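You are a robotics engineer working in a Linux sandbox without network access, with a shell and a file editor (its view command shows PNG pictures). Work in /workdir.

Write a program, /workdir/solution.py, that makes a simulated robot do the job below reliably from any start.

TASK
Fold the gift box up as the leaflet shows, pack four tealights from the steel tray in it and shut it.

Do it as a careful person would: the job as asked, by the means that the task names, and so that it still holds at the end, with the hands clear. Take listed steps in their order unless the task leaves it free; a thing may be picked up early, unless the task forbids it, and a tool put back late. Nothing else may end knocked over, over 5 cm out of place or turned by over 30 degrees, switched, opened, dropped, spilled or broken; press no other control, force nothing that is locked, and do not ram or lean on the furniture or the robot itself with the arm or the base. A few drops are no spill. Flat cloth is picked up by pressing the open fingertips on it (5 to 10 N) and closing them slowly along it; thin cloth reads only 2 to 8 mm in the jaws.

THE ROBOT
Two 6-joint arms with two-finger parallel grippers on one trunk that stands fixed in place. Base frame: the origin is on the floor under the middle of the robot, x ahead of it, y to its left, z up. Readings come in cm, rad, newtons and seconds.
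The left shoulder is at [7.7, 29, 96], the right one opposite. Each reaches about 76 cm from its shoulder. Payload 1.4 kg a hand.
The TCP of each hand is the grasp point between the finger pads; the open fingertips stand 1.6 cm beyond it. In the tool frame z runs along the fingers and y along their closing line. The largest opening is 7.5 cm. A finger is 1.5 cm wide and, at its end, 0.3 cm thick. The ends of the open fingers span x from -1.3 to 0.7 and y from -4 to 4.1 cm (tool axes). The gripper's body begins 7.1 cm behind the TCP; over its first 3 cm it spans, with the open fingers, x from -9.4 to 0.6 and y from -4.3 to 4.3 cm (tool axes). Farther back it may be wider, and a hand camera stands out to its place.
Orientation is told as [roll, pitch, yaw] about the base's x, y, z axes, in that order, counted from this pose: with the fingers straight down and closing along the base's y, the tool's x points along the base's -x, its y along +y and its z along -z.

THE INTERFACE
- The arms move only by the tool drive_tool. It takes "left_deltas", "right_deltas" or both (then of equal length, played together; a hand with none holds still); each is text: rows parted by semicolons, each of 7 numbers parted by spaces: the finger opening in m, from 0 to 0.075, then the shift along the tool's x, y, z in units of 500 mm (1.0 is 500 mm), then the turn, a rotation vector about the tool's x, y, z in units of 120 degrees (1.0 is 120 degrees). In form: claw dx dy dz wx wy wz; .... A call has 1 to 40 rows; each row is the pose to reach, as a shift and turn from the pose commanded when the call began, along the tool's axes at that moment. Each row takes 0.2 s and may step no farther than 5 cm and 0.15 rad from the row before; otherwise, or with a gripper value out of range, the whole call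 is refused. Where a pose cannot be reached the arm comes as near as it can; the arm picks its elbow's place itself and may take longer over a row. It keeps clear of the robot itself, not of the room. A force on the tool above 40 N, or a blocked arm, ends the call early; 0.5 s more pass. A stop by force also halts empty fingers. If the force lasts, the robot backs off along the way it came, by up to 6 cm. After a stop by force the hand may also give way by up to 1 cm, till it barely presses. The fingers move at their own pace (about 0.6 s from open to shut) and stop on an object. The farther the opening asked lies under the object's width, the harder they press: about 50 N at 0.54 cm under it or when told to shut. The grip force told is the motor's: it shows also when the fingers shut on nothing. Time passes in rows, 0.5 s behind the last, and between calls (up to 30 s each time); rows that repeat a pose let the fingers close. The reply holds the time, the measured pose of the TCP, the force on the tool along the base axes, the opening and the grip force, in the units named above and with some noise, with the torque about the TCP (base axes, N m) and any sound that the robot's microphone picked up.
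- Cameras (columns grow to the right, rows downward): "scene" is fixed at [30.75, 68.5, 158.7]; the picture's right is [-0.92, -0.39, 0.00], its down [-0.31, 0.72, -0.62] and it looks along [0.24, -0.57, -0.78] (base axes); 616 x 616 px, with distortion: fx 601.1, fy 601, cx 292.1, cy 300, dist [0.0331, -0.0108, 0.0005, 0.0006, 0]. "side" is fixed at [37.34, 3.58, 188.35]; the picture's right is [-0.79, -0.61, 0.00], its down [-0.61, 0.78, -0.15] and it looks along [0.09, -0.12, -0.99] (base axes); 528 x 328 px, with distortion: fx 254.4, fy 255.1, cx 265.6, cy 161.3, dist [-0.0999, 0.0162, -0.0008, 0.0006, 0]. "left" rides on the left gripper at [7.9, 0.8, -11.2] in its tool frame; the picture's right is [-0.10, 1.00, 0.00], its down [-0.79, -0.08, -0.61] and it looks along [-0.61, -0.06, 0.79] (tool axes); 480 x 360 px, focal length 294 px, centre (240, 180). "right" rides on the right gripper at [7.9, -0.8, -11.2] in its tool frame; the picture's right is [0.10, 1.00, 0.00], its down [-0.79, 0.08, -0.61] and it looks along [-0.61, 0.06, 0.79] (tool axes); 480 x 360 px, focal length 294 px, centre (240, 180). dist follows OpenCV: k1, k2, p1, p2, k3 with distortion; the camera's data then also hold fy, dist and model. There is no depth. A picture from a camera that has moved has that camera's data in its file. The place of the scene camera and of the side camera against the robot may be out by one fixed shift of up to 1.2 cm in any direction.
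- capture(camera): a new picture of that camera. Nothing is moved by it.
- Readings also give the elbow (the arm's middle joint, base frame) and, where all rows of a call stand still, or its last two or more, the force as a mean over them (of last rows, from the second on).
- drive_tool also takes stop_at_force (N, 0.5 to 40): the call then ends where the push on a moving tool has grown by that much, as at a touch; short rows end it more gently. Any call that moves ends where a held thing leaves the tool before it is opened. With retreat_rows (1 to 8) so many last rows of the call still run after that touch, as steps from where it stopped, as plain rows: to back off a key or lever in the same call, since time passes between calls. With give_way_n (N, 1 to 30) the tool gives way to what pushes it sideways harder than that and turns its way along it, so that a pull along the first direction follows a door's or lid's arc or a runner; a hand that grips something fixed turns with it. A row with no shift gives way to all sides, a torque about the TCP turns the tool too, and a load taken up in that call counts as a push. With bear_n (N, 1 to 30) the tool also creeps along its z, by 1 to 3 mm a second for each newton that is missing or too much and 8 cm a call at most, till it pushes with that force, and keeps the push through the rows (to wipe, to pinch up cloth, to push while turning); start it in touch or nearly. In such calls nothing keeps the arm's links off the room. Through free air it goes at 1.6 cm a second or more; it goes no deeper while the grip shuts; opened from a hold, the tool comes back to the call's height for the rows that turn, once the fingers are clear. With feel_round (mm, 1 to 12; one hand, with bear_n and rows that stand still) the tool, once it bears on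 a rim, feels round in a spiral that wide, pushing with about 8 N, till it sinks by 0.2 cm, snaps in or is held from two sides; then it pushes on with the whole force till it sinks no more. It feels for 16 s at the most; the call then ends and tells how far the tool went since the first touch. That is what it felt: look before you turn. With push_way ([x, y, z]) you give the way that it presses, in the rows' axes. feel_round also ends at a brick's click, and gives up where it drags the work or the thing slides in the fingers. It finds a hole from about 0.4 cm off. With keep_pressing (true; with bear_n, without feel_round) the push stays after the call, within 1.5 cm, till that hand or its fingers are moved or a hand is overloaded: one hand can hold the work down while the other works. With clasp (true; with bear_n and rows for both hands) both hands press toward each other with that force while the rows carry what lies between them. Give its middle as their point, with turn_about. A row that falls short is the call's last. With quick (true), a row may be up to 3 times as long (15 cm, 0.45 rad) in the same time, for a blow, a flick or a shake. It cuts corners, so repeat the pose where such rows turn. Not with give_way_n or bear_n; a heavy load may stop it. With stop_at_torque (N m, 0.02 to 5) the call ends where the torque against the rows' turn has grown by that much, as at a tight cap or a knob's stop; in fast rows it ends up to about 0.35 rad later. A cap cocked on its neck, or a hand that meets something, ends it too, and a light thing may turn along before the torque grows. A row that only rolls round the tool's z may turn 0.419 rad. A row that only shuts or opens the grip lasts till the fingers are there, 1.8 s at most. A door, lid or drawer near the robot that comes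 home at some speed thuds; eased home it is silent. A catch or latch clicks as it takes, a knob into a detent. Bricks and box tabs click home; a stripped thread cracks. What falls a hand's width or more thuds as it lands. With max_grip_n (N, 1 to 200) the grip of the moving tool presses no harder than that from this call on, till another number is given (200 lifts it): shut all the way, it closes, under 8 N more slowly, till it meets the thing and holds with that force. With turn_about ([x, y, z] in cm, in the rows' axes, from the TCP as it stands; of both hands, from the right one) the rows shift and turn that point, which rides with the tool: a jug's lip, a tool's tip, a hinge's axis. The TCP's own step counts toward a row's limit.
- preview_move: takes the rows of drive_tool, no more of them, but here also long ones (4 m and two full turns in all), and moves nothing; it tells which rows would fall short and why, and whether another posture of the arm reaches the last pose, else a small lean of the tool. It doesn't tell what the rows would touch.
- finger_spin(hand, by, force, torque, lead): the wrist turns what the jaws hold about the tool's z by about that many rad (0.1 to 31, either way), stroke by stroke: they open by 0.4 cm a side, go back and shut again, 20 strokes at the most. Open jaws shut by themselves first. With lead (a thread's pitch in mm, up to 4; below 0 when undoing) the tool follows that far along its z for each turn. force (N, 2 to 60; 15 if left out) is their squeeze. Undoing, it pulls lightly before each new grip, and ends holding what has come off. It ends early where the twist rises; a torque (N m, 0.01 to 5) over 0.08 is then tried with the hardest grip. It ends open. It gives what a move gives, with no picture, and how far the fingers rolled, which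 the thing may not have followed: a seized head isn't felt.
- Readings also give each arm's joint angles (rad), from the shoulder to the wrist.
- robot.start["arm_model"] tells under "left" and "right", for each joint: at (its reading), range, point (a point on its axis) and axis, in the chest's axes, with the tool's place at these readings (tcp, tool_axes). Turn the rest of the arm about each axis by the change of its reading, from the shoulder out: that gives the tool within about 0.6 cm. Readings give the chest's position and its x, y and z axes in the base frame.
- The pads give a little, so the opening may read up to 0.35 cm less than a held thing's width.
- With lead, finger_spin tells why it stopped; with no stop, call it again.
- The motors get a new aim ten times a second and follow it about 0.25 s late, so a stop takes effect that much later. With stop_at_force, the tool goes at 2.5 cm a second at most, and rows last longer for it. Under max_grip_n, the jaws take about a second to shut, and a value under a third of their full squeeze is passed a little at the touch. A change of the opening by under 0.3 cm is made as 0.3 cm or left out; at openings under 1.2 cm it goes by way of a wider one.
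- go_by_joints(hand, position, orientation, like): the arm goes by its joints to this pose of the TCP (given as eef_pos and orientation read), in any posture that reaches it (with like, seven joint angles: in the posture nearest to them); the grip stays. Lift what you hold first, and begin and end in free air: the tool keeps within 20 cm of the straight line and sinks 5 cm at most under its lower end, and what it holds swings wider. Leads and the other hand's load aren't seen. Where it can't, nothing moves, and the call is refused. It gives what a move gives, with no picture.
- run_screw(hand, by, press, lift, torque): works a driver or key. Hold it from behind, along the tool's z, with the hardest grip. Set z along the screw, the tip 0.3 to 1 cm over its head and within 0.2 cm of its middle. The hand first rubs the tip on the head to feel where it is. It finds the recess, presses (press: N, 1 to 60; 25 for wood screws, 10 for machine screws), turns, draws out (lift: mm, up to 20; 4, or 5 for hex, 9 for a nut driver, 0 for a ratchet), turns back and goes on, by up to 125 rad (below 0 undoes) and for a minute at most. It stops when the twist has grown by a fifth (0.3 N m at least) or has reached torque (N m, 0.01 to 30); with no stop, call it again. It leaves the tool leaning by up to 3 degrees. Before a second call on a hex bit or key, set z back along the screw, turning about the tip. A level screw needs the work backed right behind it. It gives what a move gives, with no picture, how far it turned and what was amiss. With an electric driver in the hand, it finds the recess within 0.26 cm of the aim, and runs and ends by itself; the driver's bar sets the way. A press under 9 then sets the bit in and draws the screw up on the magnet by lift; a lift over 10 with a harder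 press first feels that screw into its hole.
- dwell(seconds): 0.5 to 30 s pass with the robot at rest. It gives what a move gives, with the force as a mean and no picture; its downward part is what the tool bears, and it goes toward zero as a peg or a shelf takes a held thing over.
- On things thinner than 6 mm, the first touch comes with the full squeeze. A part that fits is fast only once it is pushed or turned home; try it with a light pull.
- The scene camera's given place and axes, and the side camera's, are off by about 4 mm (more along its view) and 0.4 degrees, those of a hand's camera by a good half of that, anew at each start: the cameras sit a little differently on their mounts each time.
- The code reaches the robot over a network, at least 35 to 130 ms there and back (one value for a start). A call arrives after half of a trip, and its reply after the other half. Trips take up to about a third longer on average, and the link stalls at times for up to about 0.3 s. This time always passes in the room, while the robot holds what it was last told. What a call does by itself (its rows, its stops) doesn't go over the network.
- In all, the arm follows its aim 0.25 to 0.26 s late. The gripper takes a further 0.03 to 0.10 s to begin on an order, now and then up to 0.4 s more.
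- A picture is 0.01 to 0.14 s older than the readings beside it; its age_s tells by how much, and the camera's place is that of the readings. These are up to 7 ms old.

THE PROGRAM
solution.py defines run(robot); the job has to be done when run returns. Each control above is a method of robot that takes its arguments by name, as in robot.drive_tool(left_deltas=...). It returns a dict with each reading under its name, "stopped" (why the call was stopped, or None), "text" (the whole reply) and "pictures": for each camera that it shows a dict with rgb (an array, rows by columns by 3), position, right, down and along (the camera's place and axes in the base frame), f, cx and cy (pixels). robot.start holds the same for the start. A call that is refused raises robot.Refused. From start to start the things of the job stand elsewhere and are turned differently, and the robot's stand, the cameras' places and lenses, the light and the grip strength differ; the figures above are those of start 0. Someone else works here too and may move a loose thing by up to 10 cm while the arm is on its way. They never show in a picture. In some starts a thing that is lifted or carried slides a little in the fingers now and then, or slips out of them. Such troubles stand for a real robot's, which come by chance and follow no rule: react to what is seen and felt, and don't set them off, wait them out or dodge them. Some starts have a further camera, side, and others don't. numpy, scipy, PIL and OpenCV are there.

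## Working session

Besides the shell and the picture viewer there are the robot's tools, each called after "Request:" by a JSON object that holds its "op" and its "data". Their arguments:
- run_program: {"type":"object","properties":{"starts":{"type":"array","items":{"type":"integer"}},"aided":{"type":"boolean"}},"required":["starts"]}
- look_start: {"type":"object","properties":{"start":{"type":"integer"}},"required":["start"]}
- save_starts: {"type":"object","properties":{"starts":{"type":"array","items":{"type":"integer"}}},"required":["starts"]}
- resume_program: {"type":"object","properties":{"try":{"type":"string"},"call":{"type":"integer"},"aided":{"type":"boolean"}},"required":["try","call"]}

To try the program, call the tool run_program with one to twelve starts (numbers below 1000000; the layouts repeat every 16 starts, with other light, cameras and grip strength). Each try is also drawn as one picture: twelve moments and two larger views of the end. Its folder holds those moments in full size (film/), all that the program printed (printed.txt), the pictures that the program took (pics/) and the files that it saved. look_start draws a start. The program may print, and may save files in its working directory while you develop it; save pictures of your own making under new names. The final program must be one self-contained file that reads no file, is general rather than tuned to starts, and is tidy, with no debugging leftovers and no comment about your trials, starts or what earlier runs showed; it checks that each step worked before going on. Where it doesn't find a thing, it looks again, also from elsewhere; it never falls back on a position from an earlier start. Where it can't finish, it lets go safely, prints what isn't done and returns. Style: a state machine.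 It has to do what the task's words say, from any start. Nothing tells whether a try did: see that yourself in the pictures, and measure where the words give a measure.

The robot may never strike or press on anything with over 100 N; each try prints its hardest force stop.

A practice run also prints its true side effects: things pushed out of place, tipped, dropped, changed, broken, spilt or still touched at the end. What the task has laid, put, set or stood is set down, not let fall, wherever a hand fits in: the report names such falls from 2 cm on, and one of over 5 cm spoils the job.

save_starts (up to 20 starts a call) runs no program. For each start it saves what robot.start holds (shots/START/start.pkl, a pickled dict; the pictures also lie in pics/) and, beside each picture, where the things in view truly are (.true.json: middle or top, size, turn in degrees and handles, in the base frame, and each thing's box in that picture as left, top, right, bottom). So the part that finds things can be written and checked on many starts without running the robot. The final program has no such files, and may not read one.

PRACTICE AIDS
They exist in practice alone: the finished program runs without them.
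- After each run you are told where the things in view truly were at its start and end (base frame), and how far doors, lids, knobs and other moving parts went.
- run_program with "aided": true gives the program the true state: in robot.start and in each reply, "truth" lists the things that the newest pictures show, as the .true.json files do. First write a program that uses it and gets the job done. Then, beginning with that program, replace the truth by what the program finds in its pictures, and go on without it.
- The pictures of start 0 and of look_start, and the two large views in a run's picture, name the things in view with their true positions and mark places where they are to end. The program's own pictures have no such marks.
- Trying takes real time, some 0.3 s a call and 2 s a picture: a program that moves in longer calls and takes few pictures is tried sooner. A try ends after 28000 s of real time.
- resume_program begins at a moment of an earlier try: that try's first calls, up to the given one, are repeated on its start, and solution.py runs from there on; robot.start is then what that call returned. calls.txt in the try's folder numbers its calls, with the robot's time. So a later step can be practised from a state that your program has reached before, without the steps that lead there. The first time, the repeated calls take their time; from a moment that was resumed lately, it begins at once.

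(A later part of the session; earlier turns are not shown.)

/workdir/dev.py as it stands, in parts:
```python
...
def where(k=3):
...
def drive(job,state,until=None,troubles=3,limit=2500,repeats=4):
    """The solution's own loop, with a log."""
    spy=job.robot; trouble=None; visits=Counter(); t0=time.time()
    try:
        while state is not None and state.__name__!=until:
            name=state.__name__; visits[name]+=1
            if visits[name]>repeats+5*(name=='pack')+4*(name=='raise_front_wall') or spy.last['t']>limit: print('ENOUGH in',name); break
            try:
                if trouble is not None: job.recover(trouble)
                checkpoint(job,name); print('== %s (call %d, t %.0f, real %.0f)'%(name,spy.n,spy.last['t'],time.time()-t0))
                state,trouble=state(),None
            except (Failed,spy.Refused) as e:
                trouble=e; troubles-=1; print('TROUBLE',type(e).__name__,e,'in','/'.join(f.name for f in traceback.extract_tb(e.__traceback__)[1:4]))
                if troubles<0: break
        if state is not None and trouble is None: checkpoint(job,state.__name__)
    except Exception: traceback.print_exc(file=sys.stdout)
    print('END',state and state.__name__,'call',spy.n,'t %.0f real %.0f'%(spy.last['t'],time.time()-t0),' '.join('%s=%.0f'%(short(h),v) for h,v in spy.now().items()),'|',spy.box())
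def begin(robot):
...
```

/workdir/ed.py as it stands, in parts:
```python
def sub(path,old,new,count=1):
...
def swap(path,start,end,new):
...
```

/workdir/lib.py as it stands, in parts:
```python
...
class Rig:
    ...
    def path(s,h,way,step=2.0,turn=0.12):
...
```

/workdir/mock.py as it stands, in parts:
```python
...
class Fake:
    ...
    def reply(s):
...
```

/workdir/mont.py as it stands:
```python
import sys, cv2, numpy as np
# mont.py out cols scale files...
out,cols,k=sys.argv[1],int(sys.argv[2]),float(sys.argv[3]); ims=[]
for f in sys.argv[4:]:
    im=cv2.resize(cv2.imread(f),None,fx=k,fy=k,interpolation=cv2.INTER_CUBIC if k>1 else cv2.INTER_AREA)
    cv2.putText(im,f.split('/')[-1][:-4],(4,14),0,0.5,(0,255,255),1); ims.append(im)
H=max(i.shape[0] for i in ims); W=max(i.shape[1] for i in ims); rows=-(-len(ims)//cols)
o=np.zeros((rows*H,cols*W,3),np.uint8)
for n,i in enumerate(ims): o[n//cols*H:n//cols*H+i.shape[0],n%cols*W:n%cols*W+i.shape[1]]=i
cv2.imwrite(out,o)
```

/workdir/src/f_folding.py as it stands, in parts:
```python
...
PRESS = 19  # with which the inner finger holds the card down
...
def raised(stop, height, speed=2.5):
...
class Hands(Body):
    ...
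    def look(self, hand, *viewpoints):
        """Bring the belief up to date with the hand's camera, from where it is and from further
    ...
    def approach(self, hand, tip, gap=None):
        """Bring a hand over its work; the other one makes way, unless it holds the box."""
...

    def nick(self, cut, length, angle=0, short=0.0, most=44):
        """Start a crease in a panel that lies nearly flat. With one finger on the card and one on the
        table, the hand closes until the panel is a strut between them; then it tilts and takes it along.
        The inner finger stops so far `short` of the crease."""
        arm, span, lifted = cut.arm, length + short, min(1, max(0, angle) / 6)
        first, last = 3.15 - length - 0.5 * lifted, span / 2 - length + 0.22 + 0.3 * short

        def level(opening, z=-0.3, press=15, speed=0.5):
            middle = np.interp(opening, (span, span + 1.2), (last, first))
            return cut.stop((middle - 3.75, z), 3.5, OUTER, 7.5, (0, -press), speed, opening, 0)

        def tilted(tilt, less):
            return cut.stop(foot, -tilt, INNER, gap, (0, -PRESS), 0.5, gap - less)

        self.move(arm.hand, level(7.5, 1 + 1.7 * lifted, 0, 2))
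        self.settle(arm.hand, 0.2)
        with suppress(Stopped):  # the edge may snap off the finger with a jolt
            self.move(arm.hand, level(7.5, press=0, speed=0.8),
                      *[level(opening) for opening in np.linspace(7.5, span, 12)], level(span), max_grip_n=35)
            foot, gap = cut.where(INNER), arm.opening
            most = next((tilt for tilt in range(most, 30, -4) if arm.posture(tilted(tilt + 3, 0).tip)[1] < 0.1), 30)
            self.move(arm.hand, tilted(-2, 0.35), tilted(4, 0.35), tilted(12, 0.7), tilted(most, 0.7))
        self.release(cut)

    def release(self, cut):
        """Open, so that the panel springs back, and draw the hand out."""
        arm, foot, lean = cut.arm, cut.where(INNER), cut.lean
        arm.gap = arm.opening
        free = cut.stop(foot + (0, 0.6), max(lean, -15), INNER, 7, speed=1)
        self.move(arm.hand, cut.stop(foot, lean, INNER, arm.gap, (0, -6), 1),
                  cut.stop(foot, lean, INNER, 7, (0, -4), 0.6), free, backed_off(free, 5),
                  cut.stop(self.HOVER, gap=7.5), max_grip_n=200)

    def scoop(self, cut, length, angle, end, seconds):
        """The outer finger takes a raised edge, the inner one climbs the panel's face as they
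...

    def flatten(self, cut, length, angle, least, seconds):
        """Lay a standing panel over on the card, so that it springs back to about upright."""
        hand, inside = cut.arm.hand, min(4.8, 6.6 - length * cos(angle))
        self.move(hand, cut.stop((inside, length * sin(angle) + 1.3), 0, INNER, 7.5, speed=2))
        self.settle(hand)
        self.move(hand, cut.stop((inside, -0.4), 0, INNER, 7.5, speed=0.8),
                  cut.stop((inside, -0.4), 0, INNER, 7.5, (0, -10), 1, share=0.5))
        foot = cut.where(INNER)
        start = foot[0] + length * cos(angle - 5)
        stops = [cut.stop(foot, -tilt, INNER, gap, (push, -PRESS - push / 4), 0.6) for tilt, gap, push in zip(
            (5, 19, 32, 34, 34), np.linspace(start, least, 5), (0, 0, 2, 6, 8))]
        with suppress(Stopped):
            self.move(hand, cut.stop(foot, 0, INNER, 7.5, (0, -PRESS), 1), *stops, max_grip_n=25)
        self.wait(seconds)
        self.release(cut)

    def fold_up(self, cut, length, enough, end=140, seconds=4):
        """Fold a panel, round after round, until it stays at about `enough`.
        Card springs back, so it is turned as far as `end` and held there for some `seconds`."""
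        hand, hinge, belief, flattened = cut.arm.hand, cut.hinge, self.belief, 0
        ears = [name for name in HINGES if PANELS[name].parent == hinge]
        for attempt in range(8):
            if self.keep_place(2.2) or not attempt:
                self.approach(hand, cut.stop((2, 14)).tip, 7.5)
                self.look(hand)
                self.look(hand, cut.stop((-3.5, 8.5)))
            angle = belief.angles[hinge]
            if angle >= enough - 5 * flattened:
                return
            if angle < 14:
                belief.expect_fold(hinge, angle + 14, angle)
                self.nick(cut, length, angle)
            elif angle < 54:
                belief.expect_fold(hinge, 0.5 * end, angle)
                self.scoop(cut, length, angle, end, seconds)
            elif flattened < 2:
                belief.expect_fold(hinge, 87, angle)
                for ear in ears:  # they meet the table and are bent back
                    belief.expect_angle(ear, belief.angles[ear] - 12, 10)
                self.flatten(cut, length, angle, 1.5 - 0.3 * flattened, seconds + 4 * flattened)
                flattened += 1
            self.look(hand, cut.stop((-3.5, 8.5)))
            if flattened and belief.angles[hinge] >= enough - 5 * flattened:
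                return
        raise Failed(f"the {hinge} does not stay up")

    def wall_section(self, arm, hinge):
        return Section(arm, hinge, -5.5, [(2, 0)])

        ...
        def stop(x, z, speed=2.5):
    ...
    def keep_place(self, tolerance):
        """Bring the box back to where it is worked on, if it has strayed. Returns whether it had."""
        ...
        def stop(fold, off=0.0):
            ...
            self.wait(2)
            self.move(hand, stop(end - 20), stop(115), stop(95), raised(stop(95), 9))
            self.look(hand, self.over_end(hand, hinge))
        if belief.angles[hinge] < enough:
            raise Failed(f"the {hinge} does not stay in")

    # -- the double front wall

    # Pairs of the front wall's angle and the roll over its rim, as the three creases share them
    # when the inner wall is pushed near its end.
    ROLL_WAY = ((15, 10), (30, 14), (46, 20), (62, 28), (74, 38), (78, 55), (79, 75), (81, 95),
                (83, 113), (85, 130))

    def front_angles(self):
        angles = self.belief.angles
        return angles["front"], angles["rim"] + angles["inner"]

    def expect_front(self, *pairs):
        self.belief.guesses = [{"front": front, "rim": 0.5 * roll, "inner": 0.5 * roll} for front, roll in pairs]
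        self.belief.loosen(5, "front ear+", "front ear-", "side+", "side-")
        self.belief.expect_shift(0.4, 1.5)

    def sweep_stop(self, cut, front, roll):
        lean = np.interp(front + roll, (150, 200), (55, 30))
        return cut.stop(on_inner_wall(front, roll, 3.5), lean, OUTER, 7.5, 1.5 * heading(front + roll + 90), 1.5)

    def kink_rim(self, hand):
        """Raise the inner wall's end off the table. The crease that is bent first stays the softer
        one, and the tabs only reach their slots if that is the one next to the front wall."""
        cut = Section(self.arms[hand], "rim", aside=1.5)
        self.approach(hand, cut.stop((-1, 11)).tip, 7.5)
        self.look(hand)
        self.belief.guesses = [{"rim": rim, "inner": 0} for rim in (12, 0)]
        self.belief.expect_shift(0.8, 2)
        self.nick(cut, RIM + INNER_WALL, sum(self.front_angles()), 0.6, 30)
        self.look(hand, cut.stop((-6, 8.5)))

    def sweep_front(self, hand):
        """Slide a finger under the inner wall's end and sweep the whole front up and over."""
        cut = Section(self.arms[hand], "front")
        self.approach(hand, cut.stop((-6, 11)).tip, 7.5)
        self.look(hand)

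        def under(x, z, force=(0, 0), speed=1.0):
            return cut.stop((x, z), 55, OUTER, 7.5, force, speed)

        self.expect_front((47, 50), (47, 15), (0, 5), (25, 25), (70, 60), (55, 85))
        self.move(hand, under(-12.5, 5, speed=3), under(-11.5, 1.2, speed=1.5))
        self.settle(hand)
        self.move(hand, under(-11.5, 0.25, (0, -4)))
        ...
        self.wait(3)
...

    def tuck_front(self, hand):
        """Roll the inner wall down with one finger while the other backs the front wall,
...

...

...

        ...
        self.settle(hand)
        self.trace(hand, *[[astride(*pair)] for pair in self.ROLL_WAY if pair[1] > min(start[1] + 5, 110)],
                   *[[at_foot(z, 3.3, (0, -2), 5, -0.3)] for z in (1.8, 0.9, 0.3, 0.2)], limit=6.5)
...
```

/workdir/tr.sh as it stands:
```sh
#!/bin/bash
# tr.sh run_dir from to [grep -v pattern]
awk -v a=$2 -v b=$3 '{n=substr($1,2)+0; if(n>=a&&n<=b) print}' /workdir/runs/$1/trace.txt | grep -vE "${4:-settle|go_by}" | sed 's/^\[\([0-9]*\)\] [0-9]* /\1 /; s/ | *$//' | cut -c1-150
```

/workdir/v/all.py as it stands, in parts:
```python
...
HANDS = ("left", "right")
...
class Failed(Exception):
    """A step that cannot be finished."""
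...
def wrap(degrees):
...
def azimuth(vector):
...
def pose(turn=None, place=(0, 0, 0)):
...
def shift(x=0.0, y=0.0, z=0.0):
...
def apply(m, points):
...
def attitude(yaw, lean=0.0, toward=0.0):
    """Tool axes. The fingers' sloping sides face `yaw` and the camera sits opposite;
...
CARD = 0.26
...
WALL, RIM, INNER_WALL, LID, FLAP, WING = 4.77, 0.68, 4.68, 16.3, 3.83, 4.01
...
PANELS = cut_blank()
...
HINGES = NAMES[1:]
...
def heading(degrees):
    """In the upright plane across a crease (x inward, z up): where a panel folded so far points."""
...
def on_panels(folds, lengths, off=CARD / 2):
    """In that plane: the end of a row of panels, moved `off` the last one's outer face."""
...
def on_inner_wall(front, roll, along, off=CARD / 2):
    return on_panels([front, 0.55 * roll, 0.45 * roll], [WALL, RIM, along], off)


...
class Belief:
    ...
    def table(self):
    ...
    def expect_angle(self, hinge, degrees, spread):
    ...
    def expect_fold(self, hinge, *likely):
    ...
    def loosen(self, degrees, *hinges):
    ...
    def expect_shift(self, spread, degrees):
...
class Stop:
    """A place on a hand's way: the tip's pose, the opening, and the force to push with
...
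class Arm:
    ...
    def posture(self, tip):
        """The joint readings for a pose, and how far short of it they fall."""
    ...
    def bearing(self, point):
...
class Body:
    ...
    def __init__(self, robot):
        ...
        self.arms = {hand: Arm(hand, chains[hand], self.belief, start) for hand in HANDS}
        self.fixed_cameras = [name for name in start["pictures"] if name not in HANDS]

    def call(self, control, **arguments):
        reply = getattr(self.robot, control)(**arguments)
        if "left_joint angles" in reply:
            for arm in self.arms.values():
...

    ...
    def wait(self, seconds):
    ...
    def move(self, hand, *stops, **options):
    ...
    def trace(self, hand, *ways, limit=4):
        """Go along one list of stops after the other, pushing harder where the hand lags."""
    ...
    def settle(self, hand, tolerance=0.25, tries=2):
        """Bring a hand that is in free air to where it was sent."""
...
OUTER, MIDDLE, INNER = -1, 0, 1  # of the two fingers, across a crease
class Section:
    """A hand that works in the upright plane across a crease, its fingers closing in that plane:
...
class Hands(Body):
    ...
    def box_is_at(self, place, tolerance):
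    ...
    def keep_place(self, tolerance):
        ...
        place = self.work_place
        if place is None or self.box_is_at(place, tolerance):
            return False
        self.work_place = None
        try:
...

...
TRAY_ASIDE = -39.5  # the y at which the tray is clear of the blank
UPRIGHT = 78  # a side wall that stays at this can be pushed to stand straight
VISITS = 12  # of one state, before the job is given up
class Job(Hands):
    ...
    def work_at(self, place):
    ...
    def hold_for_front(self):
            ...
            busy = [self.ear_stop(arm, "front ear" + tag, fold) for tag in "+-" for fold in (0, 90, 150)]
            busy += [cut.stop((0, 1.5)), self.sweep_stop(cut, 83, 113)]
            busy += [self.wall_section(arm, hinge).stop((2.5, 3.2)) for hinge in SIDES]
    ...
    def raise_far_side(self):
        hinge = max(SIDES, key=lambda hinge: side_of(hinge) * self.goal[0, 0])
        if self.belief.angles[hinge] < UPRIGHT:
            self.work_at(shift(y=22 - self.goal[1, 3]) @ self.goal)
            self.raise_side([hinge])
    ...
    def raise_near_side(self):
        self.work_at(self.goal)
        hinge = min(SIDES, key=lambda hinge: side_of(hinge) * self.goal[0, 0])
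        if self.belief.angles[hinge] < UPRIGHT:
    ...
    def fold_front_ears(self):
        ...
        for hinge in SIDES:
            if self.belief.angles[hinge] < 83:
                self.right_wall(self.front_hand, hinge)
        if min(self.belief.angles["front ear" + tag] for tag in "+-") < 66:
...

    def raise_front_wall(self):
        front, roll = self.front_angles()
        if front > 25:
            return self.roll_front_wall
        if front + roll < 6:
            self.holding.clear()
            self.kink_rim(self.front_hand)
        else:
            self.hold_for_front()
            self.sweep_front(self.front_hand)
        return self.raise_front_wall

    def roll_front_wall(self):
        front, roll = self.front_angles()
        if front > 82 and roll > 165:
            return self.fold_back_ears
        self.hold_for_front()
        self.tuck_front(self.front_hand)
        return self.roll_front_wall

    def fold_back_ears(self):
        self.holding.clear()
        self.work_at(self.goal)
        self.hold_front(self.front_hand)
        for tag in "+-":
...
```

```bash
cd /workdir && for s in 0 1 3 7 9 11 13; do echo "-- $s"; grep -E "kink_rim|sweep_front" runs/086_start$s/log.txt | grep -v "held thing" | grep -E "fr=|rim=|in=" | sed -E 's/^\[([0-9]+)\] [a-z_]*\/([a-z_]+)[^|]*\|/\1 \2/' | grep -oE "^[0-9]+ [a-z]+|(fr|rim|in)=[^ ]+" | tr '\n' ' '; echo; done; ./tr.sh 086_start3 169 233 "settle|go_by|look|release|approach|hold_floor|rise"
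```

```text
-- 0
rim=6~6(4) fr=52~1(52) rim=21~6(35) in=17~5(2)* 
-- 1
rim=8~6(1) fr=-4~2(-0) fr=53~2(53) rim=20~6(32) in=15~5(2) 
-- 3
rim=8~6(1) fr=52~2(52) rim=24~6(29) in=23~5(14) 
-- 7
rim=6~6(1) in=-4~6(-1) fr=53~2(52) rim=21~6(34) in=20~5(2)* 
-- 9
rim=8~6(4) fr=53~1(52) rim=21~6(34) in=17~5(2)* 
-- 11
rim=6~6(0) in=-4~6(-0) rim=10~6(9) fr=53~2(51) rim=25~6(30) in=24~5(16) 
-- 13
rim=9~6(5) fr=53~2(52) rim=19~6(34) in=17~5(2)* 
176 kink_rim/nick l 2.2,-15.7,1.2 err 0.7,-0.1,-0.1 g7.5 N0 F1
179 kink_rim/nick l 1.8,-15.7,-0.1 err 0.3,-0.3,-0.0 g6.1 N2 F12 |  | 38.8 7.5 -177
180 kink_rim/nick l 1.9,-15.2,1.3 err 0.4,0.1,-0.2 g5.3 N0 F20 | fe-=108 s-=82 | 38.8 7.4 -177
189 kink_rim/nick l 1.9,-15.8,1.6 err 0.4,-0.1,0.0 g7.5 N0 F2
192 kink_rim/nick l 1.6,-15.8,-0.1 err 0.1,-0.4,-0.1 g6.0 N3 F13 |  | 38.8 7.6 -177
193 kink_rim/nick l 1.5,-15.5,1.4 err 0.0,-0.1,-0.1 g5.3 N0 F18 | in=-1 fe-=104 s-=84 rim=2 | 38.8 7.4 -177
202 kink_rim/nick l 2.1,-15.8,1.8 err 0.6,0.0,0.0 g7.5 N0 F3
205 kink_rim/nick l 1.8,-15.8,-0.1 err 0.3,-0.4,-0.0 g6.0 N7 F13 |  | 38.8 7.6 -177
206 kink_rim/nick l 1.8,-15.5,1.4 err 0.3,-0.1,-0.2 g5.3 N1 F20 | in=14 fe-=106 s-=83 rim=22
215 kink_rim/nick l 1.8,-15.9,2.5 err 0.3,0.2,-0.0 g7.5 N0 F2
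218 kink_rim/nick l 1.6,-16.1,-0.1 err 0.1,-0.7,-0.0 g6.0 N3 F14 |  | 38.8 7.7 -177
219 kink_rim/nick l 1.6,-15.6,1.3 err 0.1,0.1,-0.2 g5.2 N0 F19 | in=14 fe-=103 s-=83 rim=29
```

```bash
cd /workdir && cat src/d_belief.py
```

```text
# ---------------------------------------------------------------- belief

WORKSPACE = (45, 10, 74)  # the middle of the search, at the usual height of a table
# Spheres that cover the hand: x, y, z from the fingertips, and a radius.
HAND_SPHERES = np.array([
    (-0.5, 0, -1, 1.3), (-1.5, 0, -3.5, 2.5), (-2, 0, -7, 3.5), (-6.5, 0, -7, 3.5),
    (-2, 3, -9, 3), (-2, -3, -9, 3), (-7, 3, -9, 3), (-7, -3, -9, 3),
    (-4.4, 0, -13, 3.5), (-4.4, 0, -17, 3.8), (2, 0, -12.8, 1.2), (5, 0, -12.8, 1.2),
    (7.9, 0, -12.8, 2.2)])


def behind(centres, radii, origin, points):
    """Which points are hidden from `origin` by one of the spheres."""
    sight, hidden = points - origin, np.zeros(points.shape[:-1], bool)
    for centre, radius in zip(centres - origin, radii):
        share = np.clip((sight @ centre) / (sight ** 2).sum(-1), 0, 1)
        hidden |= ((sight * share[..., None] - centre) ** 2).sum(-1) < radius ** 2
    return hidden


class Belief:
    """An iterated Kalman filter over the box's place, its creases, the table's height,
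    and the errors of the joint readings and of the cameras' mounts."""

    PLACE, TABLE, ANGLES = slice(0, 3), 3, slice(4, 18)
    JITTERS = slice(18, 24), slice(60, 66)  # of the hand, in each of two pictures
    OFFSETS = {"left": slice(24, 30), "right": slice(30, 36)}
    SHIFTS = {"left": slice(66, 69), "right": slice(69, 72)}
    MOUNTS = {"left": slice(36, 42), "right": slice(42, 48),
              "scene": slice(48, 54), "side": slice(54, 60)}
    JITTER_SPREAD = [0.25] * 3 + [0.013] * 3

    def __init__(self, chains):
        self.chains = chains
        self.guesses = [{}]  # sets of angles that the last deed may have left, the likeliest first
        self.x = np.zeros(72)
        self.x[:4] = WORKSPACE[0], WORKSPACE[1], 0, WORKSPACE[2]
        spread = np.full(72, 0.002)
        spread[self.PLACE], spread[self.TABLE] = [2, 2, 0.05], 2.0
        for hand in HANDS:
            spread[self.OFFSETS[hand]], spread[self.SHIFTS[hand]] = np.radians([0.6, 0.8, 1.4, 4, 2, 3]), 10
            spread[self.MOUNTS[hand]] = [0.2, 0.2, 0.3] + [0.005] * 3
        for name in ("scene", "side"):
            spread[self.MOUNTS[name]] = [0.8, 0.8, 1.0] + [0.007] * 3
        self.cov = np.diag(spread ** 2)
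        # Whatever the joints' offsets, the fingertips' place is nearly right straight ahead of the shoulder.
        for hand, chain in chains.items():
            jacobian = np.zeros((3, len(self.x)))
            jacobian[:, self.OFFSETS[hand]] = chain.jacobian(np.radians([0, 25, 105, 50, 90, 0]))[:3]
            jacobian[:, self.SHIFTS[hand]] = np.eye(3)
            self.measure(jacobian, np.zeros(3), 0.4)

    # -- what is believed

    @property
    def table(self):
        return self.x[self.TABLE]

    @property
    def box(self):
        return pose(rotation([0, 0, self.x[2]]), [self.x[0], self.x[1], self.table])

    @property
    def angles(self):
        return dict(zip(HINGES, np.degrees(self.x[self.ANGLES])))

    def poses(self):
        return panel_poses(self.box, self.angles)

    def doubt(self, hinge):
        i = self.ANGLES.start + HINGES.index(hinge)
        return np.degrees(np.sqrt(self.cov[i, i]))

    def offsets(self, hand):
        return self.x[self.OFFSETS[hand]]

    def arm_shift(self, hand):
        return self.x[self.SHIFTS[hand]]

    def true_tip(self, hand, joints):
        return shift(*self.arm_shift(hand)) @ self.chains[hand].tip(joints + self.offsets(hand))

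    def arm_spheres(self, hand, joints):
        """Centres and radii of spheres that cover an arm, from the fingertips to the shoulder."""
        tip, points, _ = self.chains[hand].forward(joints + self.offsets(hand))
        links = [a + (b - a) * share for a, b in zip(points[1:4], points[2:5])
                 for share in np.linspace(0, 1, 6)]
        return (np.vstack([apply(tip, HAND_SPHERES[:, :3]), links]) + self.arm_shift(hand),
                np.r_[HAND_SPHERES[:, 3], np.full(len(links), 4.5)])

    def camera(self, view):
        """The camera's pose, and how each unknown would move it."""
        twists = np.zeros((len(self.x), 6))
        mount, jitter = self.x[self.MOUNTS[view.name]], self.x[self.JITTERS[view.slot]]
        camera = view.told @ pose(rotation(mount[3:]), mount[:3])
        if view.name in HANDS:
            chain, q = self.chains[view.name], view.joints[view.name]
            _, points, axes = chain.forward(q + self.offsets(view.name))
            tip = self.true_tip(view.name, q)
            camera = tip @ pose(rotation(jitter[3:]), jitter[:3]) @ inverse(chain.tip(q)) @ camera
            twists[self.OFFSETS[view.name]] = np.c_[np.cross(points + self.arm_shift(view.name), axes), axes]
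            twists[self.SHIFTS[view.name]] = np.eye(3, 6)
            twists[self.JITTERS[view.slot]] = twists_at(tip[:3, :3], tip[:3, 3])
        twists[self.MOUNTS[view.name]] = twists_at(camera[:3, :3], camera[:3, 3])
        return camera, twists

    # -- what is expected after a deed

    def reset(self, index, value, spread):
        self.x[index] = value
        self.cov[index, :] = self.cov[:, index] = 0
        index = np.arange(len(self.x))[index]
        self.cov[index, index] = np.square(spread)

    def expect_angle(self, hinge, degrees, spread):
        self.reset(self.ANGLES.start + HINGES.index(hinge), np.radians(degrees), np.radians(spread))

    def expect_fold(self, hinge, *likely):
        self.guesses = [{hinge: degrees} for degrees in (*likely, 0, 25, 50, 75, 100)]
        self.expect_shift(0.6, 2)

    def loosen(self, degrees, *hinges):
        for hinge in hinges:
            i = self.ANGLES.start + HINGES.index(hinge)
            self.cov[i, i] += np.radians(degrees) ** 2

    def expect_shift(self, spread, degrees):
        self.cov[:3, :3] += np.diag([spread, spread, np.radians(degrees)]) ** 2

    def expect_box(self, box, spread, degrees):
        self.x[self.PLACE] = box[0, 3], box[1, 3], np.arctan2(box[1, 0], box[0, 0])
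        self.expect_shift(spread, degrees)

    # -- what is measured

    def measure(self, jacobian, residual, noise):
        jacobian = np.atleast_2d(jacobian)
        total = jacobian @ self.cov @ jacobian.T + noise ** 2 * np.eye(len(jacobian))
        gain = np.linalg.solve(total, jacobian @ self.cov).T
        self.x += gain @ np.atleast_1d(residual)
        self.cov -= gain @ jacobian @ self.cov
        self.cov = (self.cov + self.cov.T) / 2

    def see_fingertips(self, view):
        """The hand's own fingertips show how its camera sits."""
        half = view.gaps[view.name] / 2
        for y in ([0.0] if half < 0.05 else [-half - 0.17, half + 0.17] if half > 2 else []):
            tip = self.chains[view.name].tip(view.joints[view.name])
            corner = apply(tip, [0.62, y, -0.1])
            mount = self.x[self.MOUNTS[view.name]]

            def pixel(m):
                return view.project(view.told @ pose(rotation(m[3:]), m[:3]), corner)

            found = view.find_fingertip(pixel(mount))
            if found is not None:
                jacobian = np.zeros((2, len(self.x)))
                jacobian[:, self.MOUNTS[view.name]] = np.transpose(
                    [(pixel(mount + 1e-3 * e) - pixel(mount)) / 1e-3 for e in np.eye(6)])
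                self.measure(jacobian, found - pixel(mount), 1.5)

    def hidden(self, view, camera, points):
        """Which points lie behind an arm that does not carry the camera."""
        hidden = np.zeros(points.shape[:-1], bool)
        for hand in set(HANDS) - {view.name}:
            hidden |= behind(*self.arm_spheres(hand, view.joints[hand]), camera[:3, 3], points)
        return hidden

    def mark_arms(self, view):
        """Mark what is dark and grey, wherever a hand may be in the picture."""
        camera = self.camera(view)[0]
        points = camera[:3, 3] + 200 * view.rays(camera, view.grid)
        near = np.zeros(points.shape[:-1], bool)
        for hand in HANDS:
            centres, radii = self.arm_spheres(hand, view.joints[hand])
            across = self.true_tip(hand, view.joints[hand])[:3, 1] * view.gaps[hand] / 2
            count, margin = (8, 0.3) if hand == view.name else (None, 2.5)
            for spheres, offset in ((slice(count), 0), (slice(3), across), (slice(3), -across)):
                near |= behind(centres[spheres] + offset, radii[spheres] + margin, camera[:3, 3], points)
        near = cv2.resize(near.astype(np.float32), view.arms.shape[::-1])
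        view.arms = cv2.dilate(np.float32((near > 0) & view.is_grey(view.tones)), np.ones((5, 5)))

    def edge_rows(self, view):
        """The edges that should show, with how each unknown would move them in the picture."""
        camera, camera_twists = self.camera(view)
        poses = self.poses()
        edges = view.card_edges(camera, poses)
        clear = ~self.hidden(view, camera, edges[0])
        points, pixels, normals, index, kinds, scales = (a[clear] for a in edges)
        slope = np.stack([((view.project(camera, points + 0.01 * e) - pixels) * normals).sum(1)
                          for e in np.eye(3)], 1) / 0.01
        lever = np.c_[slope, np.cross(points, slope)]
        jacobian = -lever @ camera_twists.T
        jacobian[:, :4] = lever @ twists_at(np.eye(3), self.box[:3, 3])[[0, 1, 5, 2]].T
        axes = np.array([poses[h][:3, :3] @ PANELS[h].axis for h in HINGES])
        pivots = np.array([apply(poses[h], PANELS[h].pivot) for h in HINGES])
        jacobian[:, self.ANGLES] = lever @ np.c_[np.cross(pivots, axes), axes].T * MOVES_WITH[index]
        noise = np.hypot(1.0, 0.15 * scales) * np.choose(kinds, (1, 1.5, 1, 1.5))
        return (pixels, normals, kinds, scales), index, jacobian, noise

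    def edge_misses(self, view, widest):
        """How far off those edges are found, searching as widely as their doubt calls for."""
        edges, index, jacobian, noise = self.edge_rows(view)
        if len(index) < 6:
            return None
        spread = 3 * np.sqrt(((jacobian @ self.cov) * jacobian).sum(1))
        reach = int(np.clip(np.percentile(spread, 90), 4, widest))
        offsets, found = view.find_edges(*edges, reach)
        found &= np.abs(offsets) < spread + 3
        return offsets, found, np.minimum(spread + 3, reach), noise, jacobian, index, edges[2]

    def fit(self, views):
        """Fit the card's edges in some pictures. Returns, per panel, the edge points that agree
        with the fit and those that a right fit would find."""
        for jitter in self.JITTERS:
            self.reset(jitter, 0, self.JITTER_SPREAD)
        prior, information = self.x.copy(), np.linalg.inv(self.cov)
        for widest in (45, 32, 22, 15, 10, 7, 5, 4):
            parts = [part for part in (self.edge_misses(view, widest) for view in views) if part]
            if not parts:
                self.x = prior
                return np.zeros((2, len(NAMES)))
            offsets, found, width, noise, jacobian, index, kinds = map(np.concatenate, zip(*parts))
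            step = np.zeros(len(prior))
            for share in (1, 0.6, 0.4, 0.3):
                miss = offsets - jacobian @ step
                weight = (found / (1 + (miss / (share * width)) ** 2) ** 2
                          / np.maximum(noise, width / 3) ** 2)
                cov = np.linalg.inv(information + jacobian.T @ (jacobian * weight[:, None]))
                step = cov @ (jacobian.T @ (weight * offsets) - information @ (self.x - prior))
            self.x += step
        self.cov = (cov + cov.T) / 2
        agree = found & (np.abs(offsets - jacobian @ step) < 0.6 * noise + 0.6)
        return (np.bincount(index, agree, len(NAMES)),
                np.bincount(index, np.choose(kinds, (0.85, 0.35, 0.85, 0.5)), len(NAMES)))

    def cover(self, view):
        """How much card less how much else the picture shows where the box should be."""
        camera, pixels = self.camera(view)[0], view.grid.reshape(1, -1, 2)
        rays = view.rays(camera, pixels[0])
        index, depth = first_hits(self.poses(), camera[:3, 3], rays)
        met = (index >= 0) & (view.sample(pixels, view.arms)[0] < 0.5)
        clear = ~self.hidden(view, camera, camera[:3, 3] + rays[met] * depth[met, None])
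        return (2 * view.is_card(view.sample(pixels)[0, met][clear]) - 1).sum()

    def search(self, views, reach, turn):
        """Where the box's silhouette fits the pictures best, within that reach and turn."""
        box, poses, pairs = self.box, self.poses(), []
        grid = level_grid(box[:2, 3], 40 + reach, self.table)
        for view in views:
            camera = self.camera(view)[0]
            tones, shown = view.chart(camera, grid)
            shown[shown] = ~self.hidden(view, camera, grid[shown])
            chart = view.card_or_table(tones) * shown
            rays = [apply(poses[name], panel.corners) - camera[:3, 3] for name, panel in PANELS.items()]
            inside = stencil([camera[:2, 3] - box[:2, 3] + ray[:, :2] * (self.table - camera[2, 3])
                              / np.minimum(ray[:, 2:], -1) for ray in rays], 40)
            around = cv2.dilate(inside, np.ones((13, 13), np.uint8)) - inside
            pairs.append((chart, inside - 2 * around))
        offset, turned, _ = best_match(pairs, np.arange(-turn, turn + 1, 4))
        return pose(rz(turned) @ box[:3, :3], box[:3, 3] + [*offset, 0])

    def see(self, *views):
        """Take in pictures, fitting them from one guess after the other until one convinces.
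        Returns whether the box was recognised; if not, they change nothing."""
        for slot, view in enumerate(views):
            view.slot = slot
            self.mark_arms(view)
            if view.name in HANDS:
                self.see_fingertips(view)
        prior, fits = (self.x, self.cov), []
        for moved in (False, True):
            for rank, guess in enumerate(self.guesses):
                self.x, self.cov = prior[0].copy(), prior[1].copy()
                for hinge, degrees in guess.items():
                    self.expect_angle(hinge, degrees, 8)
                if moved:
                    self.expect_box(self.search(views, 14, 28), 1.0, 3)
                agree, due = self.fit(views)
                doubtful = MOVES_WITH[:, [HINGES.index(hinge) for hinge in guess]].any(1)
                share = agree.sum() / max(due.sum(), 25)
                sunk = sum(max(0, -10 - angle) for hinge, angle in self.angles.items() if "ear" not in hinge)
                score = (agree.sum() - 0.6 * due.sum() + 0.2 * sum(map(self.cover, views))
                         - 8 * moved - 2 * min(rank, 2) - 3 * sunk)
                fits.append((score, share, self.x, self.cov))
                if share > 1 and not sunk and agree[doubtful].sum() > 1.1 * due[doubtful].sum():
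                    break
            if max(fits, key=lambda fit: fit[0])[1] > 0.9:
                break
        _, share, self.x, self.cov = max(fits, key=lambda fit: fit[0])
        if share < 0.6:
            self.x, self.cov = prior
        elif all(self.doubt(hinge) < 6 for hinge in list(self.guesses[0])[:1]):
            self.guesses = [{}]
        return share >= 0.6
```

```bash
cd /workdir && cp -r src old/src_092 && python - <<'EOF'
from ed import *
swap('f','    def fold_up(self','    def wall_section','''    def fold_up(self, cut, length, enough, end=140, seconds=4):
        """Fold a panel, round after round, until it stays at `enough`.
        Card springs back, so it is turned as far as `end` and held there for some `seconds`."""
        hand, hinge, belief, flattened = cut.arm.hand, cut.hinge, self.belief, 0
        ears = [name for name in HINGES if PANELS[name].parent == hinge]
        for attempt in range(8):
            if self.keep_place(2.2) or not attempt:
                self.approach(hand, cut.stop((2, 14)).tip, 7.5)
                self.look(hand)
                self.look(hand, cut.stop((-3.5, 8.5)))
            angle = belief.angles[hinge]
            if angle >= enough or flattened >= 2 and angle > enough - 8:
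                return
            if angle < 14:
                belief.expect_fold(hinge, angle + 14, angle)
                self.nick(cut, length, angle)
            elif angle < 54:
                belief.expect_fold(hinge, 0.5 * end, angle)
                self.scoop(cut, length, angle, end, seconds)
            else:
                belief.expect_fold(hinge, 89, angle)
                for ear in ears:  # they meet the floor and are bent back
                    belief.expect_angle(ear, belief.angles[ear] - 16, 12)
                self.flatten(cut, length, angle, 15 if ears else 4)
                flattened += 1
            self.look(hand, cut.stop((-3.5, 8.5)))
            if belief.angles[hinge] >= enough:
                return
        raise Failed(f"the {hinge} does not stay up")

''')
sub('f','def flatten(self, cut, length, angle, least, seconds):','def flatten(self, cut, length, angle, seconds):')
sub('f','np.linspace(start, least, 5)','np.linspace(start, 1.5, 5)')
swap('f','    def nick(self','    def release','''    def nick(self, cut, length, angle):
        """Start a crease in a panel that lies nearly flat. With one finger in the crease and one on the
        table, the hand closes until the panel is a strut between them; then it tilts and takes it along."""
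        arm, lifted = cut.arm, min(1, max(0, angle) / 6)
        first, last = 3.15 - length - 0.5 * lifted, 0.22 - length / 2

        def level(opening, z=-0.3, press=15, speed=0.5):
            middle = np.interp(opening, (length, length + 1.2), (last, first))
            return cut.stop((middle - 3.75, z), 3.5, OUTER, 7.5, (0, -press), speed, opening, 0)

        def tilted(tilt, less):
            return cut.stop(foot, -tilt, INNER, gap, (0, -PRESS), 0.5, gap - less)

        self.move(arm.hand, level(7.5, 1 + 1.7 * lifted, 0, 2))
        self.settle(arm.hand, 0.2)
        with suppress(Stopped):  # the edge may snap off the finger with a jolt
            self.move(arm.hand, level(7.5, press=0, speed=0.8), *map(level, np.linspace(7.5, length, 12)),
                      level(length), max_grip_n=35)
            foot, gap = cut.where(INNER), arm.opening
            most = next((tilt for tilt in (44, 40, 36, 32) if arm.posture(tilted(tilt + 3, 0).tip)[1] < 0.1), 30)
            self.move(arm.hand, tilted(-2, 0.35), tilted(4, 0.35), tilted(12, 0.7), tilted(most, 0.7))
        self.release(cut)

''')
swap('f','    # Pairs of the front wall','    def tuck_front','''    # Pairs of the front wall's angle and the roll over its rim, as the three creases share them
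    # when the inner wall is pushed from below and from above.
    SWEEP_WAY = ((15, 4), (35, 7), (55, 10), (72, 14), (82, 24), (85, 42), (85, 62), (85, 82), (85, 100))
    TUCK_WAY = ((62, 28), (74, 38), (78, 55), (79, 75), (81, 95), (83, 113), (85, 130))

    def front_angles(self):
        angles = self.belief.angles
        return angles["front"], angles["rim"] + angles["inner"]

    def expect_front(self, *pairs):
        self.belief.guesses = [{"front": front, "rim": 0.5 * roll, "inner": 0.5 * roll} for front, roll in pairs]
        self.belief.loosen(5, "front ear+", "front ear-", "side+", "side-")
        self.belief.expect_shift(0.4, 1.5)

    def lift_front(self, hand):
        """Press a pad against the inner wall's end and take it up along, so that it stays off the table.
        The crease that is bent first stays the softer one, so those of the rim are spared."""
        cut = Section(self.arms[hand], "front")
        self.approach(hand, cut.stop((-6, 11)).tip, 7.5)
        self.look(hand)

        def at_end(fold, push, off=0.0, press=0, speed=0.6):
            point = on_panels([fold], [WALL + RIM + INNER_WALL + off], -CARD / 2)
            return cut.stop(point, 6 - 0.6 * fold, OUTER, 7.5, -push * heading(fold) - (0, press), speed)

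        self.expect_front((14, 0), (0, 0), (25, 8))
        self.move(hand, raised(at_end(0, 0, 1.2), 2.5, 2))
        self.settle(hand)
        self.move(hand, at_end(0, 0, 1.2, 5, 1), at_end(0, 1, 0, 5), at_end(0, 7, 0, 4), at_end(0, 7, 0, 3))
        self.move(hand, at_end(3, 7, speed=0.3), at_end(10, 7))
        self.move(hand, at_end(20, 6))
        self.move(hand, at_end(34, 6))
        self.wait(2)
        self.move(hand, at_end(26, 4), at_end(22, 0, 2), raised(at_end(22, 0, 2), 6))
        self.look(hand, cut.stop((-12, 9)))

    def sweep_stop(self, cut, front, roll):
        lean, along = np.interp(front + roll, (150, 200), (55, 30)), np.interp(front, (35, 80), (3.5, 2.6))
        push = np.interp(roll, (10, 24), (1.5, 4)) * heading(front + roll + 90)
        return cut.stop(on_inner_wall(front, roll, along), lean, OUTER, 7.5, push, 1.5)

    def sweep_front(self, hand):
        """Slide a finger under the inner wall's end and sweep the whole front up and over."""
        cut = Section(self.arms[hand], "front")
        self.approach(hand, cut.stop((-6, 11)).tip, 7.5)
        self.look(hand)

        def under(x, z, force=(0, 0), speed=1.0):
            return cut.stop((x, z), 55, OUTER, 7.5, force, speed)

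        front = self.front_angles()[0]
        self.expect_front((55, 45), (55, 15), (front, 0), (25, 25), (70, 60), (55, 85))
        self.move(hand, under(-12.5, 5, speed=3), under(-11.5, 1.2, speed=1.5))
        self.settle(hand)
        self.move(hand, under(-11.5, 0.25, (0, -4)))
        self.trace(hand, [under(-9.5, 0.25, (2, -4))], [under(-8.4, 0.25, (2, -4))], limit=3)
        self.trace(hand, *[[self.sweep_stop(cut, *pair)] for pair in self.SWEEP_WAY], limit=5)
        self.wait(3)
        self.move(hand, cut.stop(on_inner_wall(78, 70, 2.6), 45, OUTER, 7.5, speed=1.5),
                  cut.stop(on_inner_wall(55, 45, 3.5, 2), 45, OUTER, 7.5), cut.stop((-8, 13), gap=7.5))
        self.look(hand, cut.stop((0, 13)))

''')
sub('f','for pair in self.ROLL_WAY if','for pair in self.TUCK_WAY if')
open('src/f_folding.py','a').write('''
    def press_front_home(self, hand):
        """Press on top of the rolled wall, harder and harder, until both tabs have clicked."""
        arm, box = self.arms[hand], self.belief.box
        point = apply(box, (0, -8.2, 5.2))
        yaw = min((azimuth(sign * box[:3, 1]) for sign in (1, -1)),
                  key=lambda yaw: abs(wrap(yaw - arm.bearing(point))))

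        def over(height, press=0, speed=1.5):
            return Stop(pose(attitude(yaw), point + (0, 0, height)) @ shift(0.3), 0, (0, 0, -press), speed)

        self.approach(hand, over(7).tip, 0)
        self.expect_front((90, 180), (60, 110))
        self.move(hand, over(1))
        self.settle(hand)
        for press in (6, 12, 16, 20, 24):
            if self.clicks < 2:
                self.move(hand, over(0, press))
        self.move(hand, over(0), over(6))
        self.look(hand, Section(arm, "front").stop((-7, 12)))
''')
sub('b','''    return on_panels([front, 0.55 * roll, 0.45 * roll], [WALL, RIM, along], off)''','''    rim = min(0.7 * roll, 85)
    return on_panels([front, rim, roll - rim], [WALL, RIM, along], off)''')
sub('e','''        self.fixed_cameras = [name for name in start["pictures"] if name not in HANDS]
''','''        self.fixed_cameras = [name for name in start["pictures"] if name not in HANDS]
        self.clicks = 0
''')
sub('e','''        if "left_joint angles" in reply:''','''        self.clicks += sum(sounds.count("click") for sounds in re.findall(r"heard: (.*)", reply["text"]))
        if "left_joint angles" in reply:''')
sub('h','UPRIGHT = 78  # a side wall that stays at this can be pushed to stand straight','UPRIGHT = 86  # on a side wall that leans out farther, the ear stands too high for the rim')
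sub('h','''            if self.belief.angles[hinge] < 83:
                self.right_wall''','''            if self.belief.angles[hinge] < UPRIGHT:
                self.right_wall''')
swap('h','    def raise_front_wall','    def fold_back_ears','''    def raise_front_wall(self):
        front, roll = self.front_angles()
        if front > 35 and roll > 20:
            return self.roll_front_wall
        self.hold_for_front()
        if on_inner_wall(front, roll, INNER_WALL)[1] < 0.8:
            self.lift_front(self.front_hand)
        else:
            self.sweep_front(self.front_hand)
        return self.raise_front_wall

    def roll_front_wall(self):
        front, roll = self.front_angles()
        rolled = front > 82 and roll > 165
        if rolled and self.clicks >= 2:
            return self.fold_back_ears
        self.hold_for_front()
        if rolled:
            self.press_front_home(self.front_hand)
        else:
            self.tuck_front(self.front_hand)
        return self.roll_front_wall

''')
sub('h','self.sweep_stop(cut, 83, 113)]','self.sweep_stop(cut, *self.SWEEP_WAY[-1])]')
sub('dev.py',"repeats+5*(name=='pack')+4*(name=='raise_front_wall')","repeats+5*(name=='pack')+2*('front_wall' in name)")
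EOF
grep -n "nick(" src/*.py; cat sm.py; grep -n "TROUBLE\|!!" runs/086_start5/log.txt | grep -v "held thing" | cut -c1-220 | head; cat > solution.py <<'EOF'
import sys; sys.path.insert(0,'/workdir')
import dev
def run(robot):
    job=dev.begin(robot); dev.drive(job,job.find_things,until='fold_back_ears',troubles=3,repeats=3)
EOF
```

```text
src/f_folding.py:94:    def nick(self, cut, length, angle):
src/f_folding.py:188:                self.nick(cut, length, angle)
"""Short summary of runs: sm.py RUN [starts]"""
import sys,glob,re
for d in sorted(glob.glob('/workdir/runs/%s_start*'%sys.argv[1]),key=lambda d:int(d.split('start')[1])):
    if sys.argv[2:] and d.split('start')[1] not in sys.argv[2:]: continue
    line='## '+d.split('/')[-1]; said={}; state=None
    for l in open(d+'/log.txt'):
        l=l.strip()
        if l.startswith('=='):
            m=re.match(r'== (\w+) \(call (\d+)',l)
            if m[1]!=state and m[1] not in('find_things','move_tray_aside','make_room','check'): line+=' |%s@%s'%(m[1].replace('raise_','').replace('fold_','').replace('_wall','').replace('_side',''),m[2])
            state=m[1]
        elif l.startswith('TROUBLE'): line+=' !!'+re.sub(r'stopped in row (\d+) \(\w+ hand\): (.{0,30}).* in ',r'r\1 \2 in ',l[8:]).replace('the ','')[:100]
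        elif l.startswith('END'): line+='\n  '+(' '.join(w for w in l.split() if '=' not in w or l.split()[1]!='None' or abs(float(w.split('=')[1])-90)>7.5))
        elif l.startswith('[') and '|' in l and 'survey' not in l:
            a=[]; n=l.split(']')[0][1:]; deed=l.split()[1]
            for w in l.split('|')[1].split():
                m=re.match(r'(\S+)=(-?\d+)~\d+(?:\((-?\d+)(\??)\))?(\*?)',w); h,e=m[1],int(m[2]); t=None if m[3] is None or m[4] else int(m[3])
                old=said.get(h,(0,0))
                if h[:2] in('fe','be') and e<5 and (t is None or t<5) and abs(e-(t if t is not None else e))<15: continue
                if abs(e-old[0])<6 and (t is None or abs(t-old[1])<6): continue
                said[h]=(e,e if t is None else t); a.append('%s=%d'%(h,e)+('?' if t is None else '(%d)'%t if abs(t-e)>4 else ''))
            if a or 'LOST' in l: line+=' %s:%s%s'%(n,','.join(a),'LOST' if 'LOST' in l else '')
            elif deed in('kink_rim','fold_up') and ' x1 ' not in l: line+=' .'
        elif '!!' in l and 'held thing' not in l: line+=' %s!%s'%(l.split(']')[0][1:],'F' if 'force' in l else 'B' if 'blocked' in l else 'S' if 'short' in l else 'click' if 'click' in l else 'thud' if 'thud' in l else '?')
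        elif l.startswith(('Traceback','ENOUGH')) or 'Error' in l: line+=' '+l[:80]
    print(line)
29:   [118] fold_up/nick !! ["left hand out of reach, approached as far as the arm can: row 2 (row 2: the arm would meet the robot's body; short by 0.6 cm and 0.017 rad)"]
30:   [119] nick/release !! ["left hand out of reach, approached as far as the arm can: row 12 (row 12: the arm would meet the robot's body; short by 0.9 cm and 0.052 rad)"]
32:   [126] fold_up/nick !! ["left hand out of reach, approached as far as the arm can: row 1 (row 1: the arm would meet the robot's body; short by 1.3 cm and 0.017 rad)"]
33:   [127] fold_up/nick !! ["left hand out of reach, approached as far as the arm can: row 1 (row 1: the arm would meet the robot's body; short by 3.1 cm and 0.052 rad)"]
34:   [128] nick/release !! ["left hand out of reach, approached as far as the arm can: row 3 (row 3: the arm would meet the robot's body; short by 0.6 cm and 0.017 rad)", "stopped in row 4 (left hand): the arm was block
35:TROUBLE Stopped stopped in row 4 (left hand): the arm was blocked (arm near the robot's body); the commanded pose is now the measured one in raise_near_side/raise_side/fold_up
36:   [129] recover/let_go !! ["stopped in row 1 (left hand): the arm was blocked (arm near the robot's body)"]
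37:TROUBLE Stopped stopped in row 1 (left hand): the arm was blocked (arm near the robot's body); the commanded pose is now the measured one in recover/let_go/move
41:   [141] fold_up/nick !! ["left hand out of reach, approached as far as the arm can: row 2 (row 2: the arm would meet the robot's body; short by 1.2 cm and 0.052 rad)"]
42:   [142] nick/release !! ["left hand out of reach, approached as far as the arm can: row 12 (row 12: the arm would meet the robot's body; short by 0.8 cm and 0.035 rad)"]
```

```bash
cd /workdir && ls shots/2/ shots/2/pics 2>/dev/null | head -20; python mont.py v/a.png 2 0.8 shots/2/pics/*scene.png shots/5/pics/*scene.png; sed -n 20,45p runs/086_start5/log.txt | cut -c1-130 | grep -v '!!'; ./tr.sh 086_start5 110 120 zzz
```

```text
shots/2/:
pics
start.pkl

shots/2/pics:
000_left.json
000_left.png
000_left.true.json
000_right.json
000_right.png
000_right.true.json
000_scene.json
000_scene.png
000_scene.true.json
000_side.json
000_side.png
000_side.true.json
[74] fold_up le 276/188 x1 box 0.2 -0.1 -0 z0.2 |
[77] fold_up le 418/280 x1 box 0.3 -0.1 0 z0.2 |
[87] fold_up le 312/198 x1 box 0.3 -0.1 0 z0.2 | s-=85~1(85) fe-=-12~10(-5)* be-=-5~1(-6)
== raise_near_side (call 87, t 131, real 217)
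[91] carry le 179/124 x1 box 0.3 -0.3 0 z0.2 | fe-=-12~10(-5)*
[98] carry le 178/122 x1 box 0.3 -0.4 0 z0.2 | fe-=-12~10(-5)*
[101] fold_up le 236/166 x1 box 0.3 -0.3 0 z0.2 | fe-=-12~10(-5)*
[104] fold_up le 399/266 x1 box 0.3 -0.4 0 z0.3 | fe-=-12~11(-5)*
[113] fold_up le 350/229 x1 box 0.3 -0.3 0 z0.2 | s+=6~3(3) fe-=-12~11(-5)*
[122] fold_up le 176/114 x1 box -0.2 -0.1 -0 z0.2 | s+=12~5(4)* fe-=-12~11(-5)*
TROUBLE Stopped stopped in row 4 (left hand): the arm was blocked (arm near the robot's body); the commanded pose is now the measu
TROUBLE Stopped stopped in row 1 (left hand): the arm was blocked (arm near the robot's body); the commanded pose is now the measu
== raise_near_side (call 131, t 193, real 301)
[134] fold_up le 243/168 x1 box 0.2 0.0 -0 z0.2 | fe-=-12~11(-5)*
[137] fold_up le 400/265 x1 box 0.2 -0.1 -0 z0.2 | s+=6~3(3) fe-=-12~11(-5)*
[145] fold_up le 196/127 x1 box -0.1 -0.1 0 z0.2 | s+=10~4(4)* fe-=-12~11(-5)*
110 nick/release l 5.5,0.0,8.4 err 0.3,0.0,-0.1 g7.3 N0 F3 | s+=3 | 37.4 6.5 179
112 look l 11.7,-0.3,8.6 err 0.1,-0.3,0.1 g0.0 N36 F6
114 nick l 10.6,-0.5,3.0 err 0.3,-0.5,0.0 g7.5 N0 F2
115 nick/settle l 10.0,0.1,2.9 err -0.3,0.1,-0.0 g7.5 N0 F3
116 nick/settle l 10.3,0.2,3.0 err 0.0,0.2,0.1 g7.5 N0 F4
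117 nick l 11.0,-0.3,-0.2 err 0.7,-0.3,-0.1 g4.9 N6 F13 | s+=4 | 37.2 6.5 179
118 nick l 11.5,-0.1,-0.3 err 1.2,-0.1,-1.9 g4.7 N9 F18
119 nick/release l 12.3,-0.3,-0.2 err 7.1,-0.3,-8.7 g5.9 N0 F21
```

View /workdir/v/a.png

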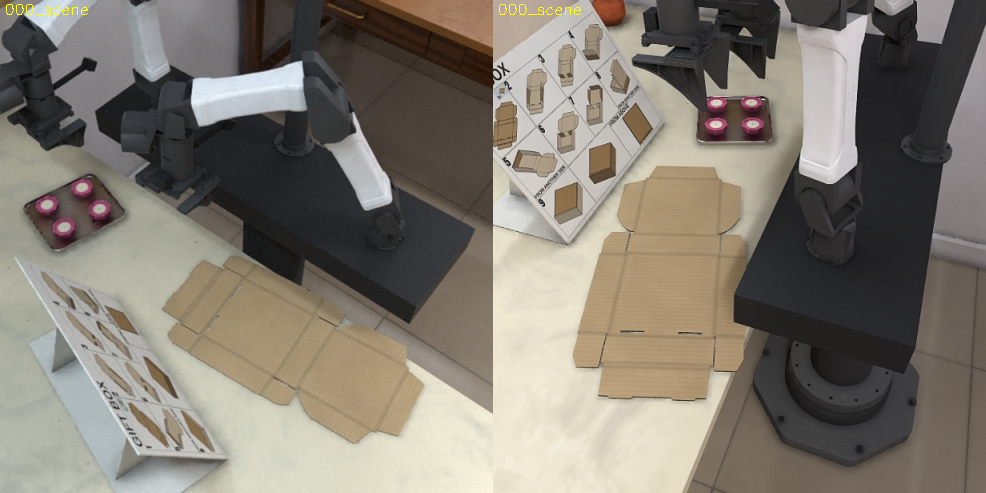

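```bash
cd /workdir && python - <<'EOF'
from ed import *
sub('f','''        if place is None or self.box_is_at(place, tolerance):
            return False''','''        if place is None or self.box_is_at(place, tolerance) and self.belief.box[0, 3] > min(place[0, 3] - 1, 39):
            return False''')
sub('h','''        self.work_at(self.goal)
        hinge = min(SIDES''','''        self.work_at(shift(max(0, 38.8 - self.goal[0, 3])) @ self.goal)  # room between the hand and the chest
        hinge = min(SIDES''')
EOF
python -c "import dev"
```

```text
(no output)
```

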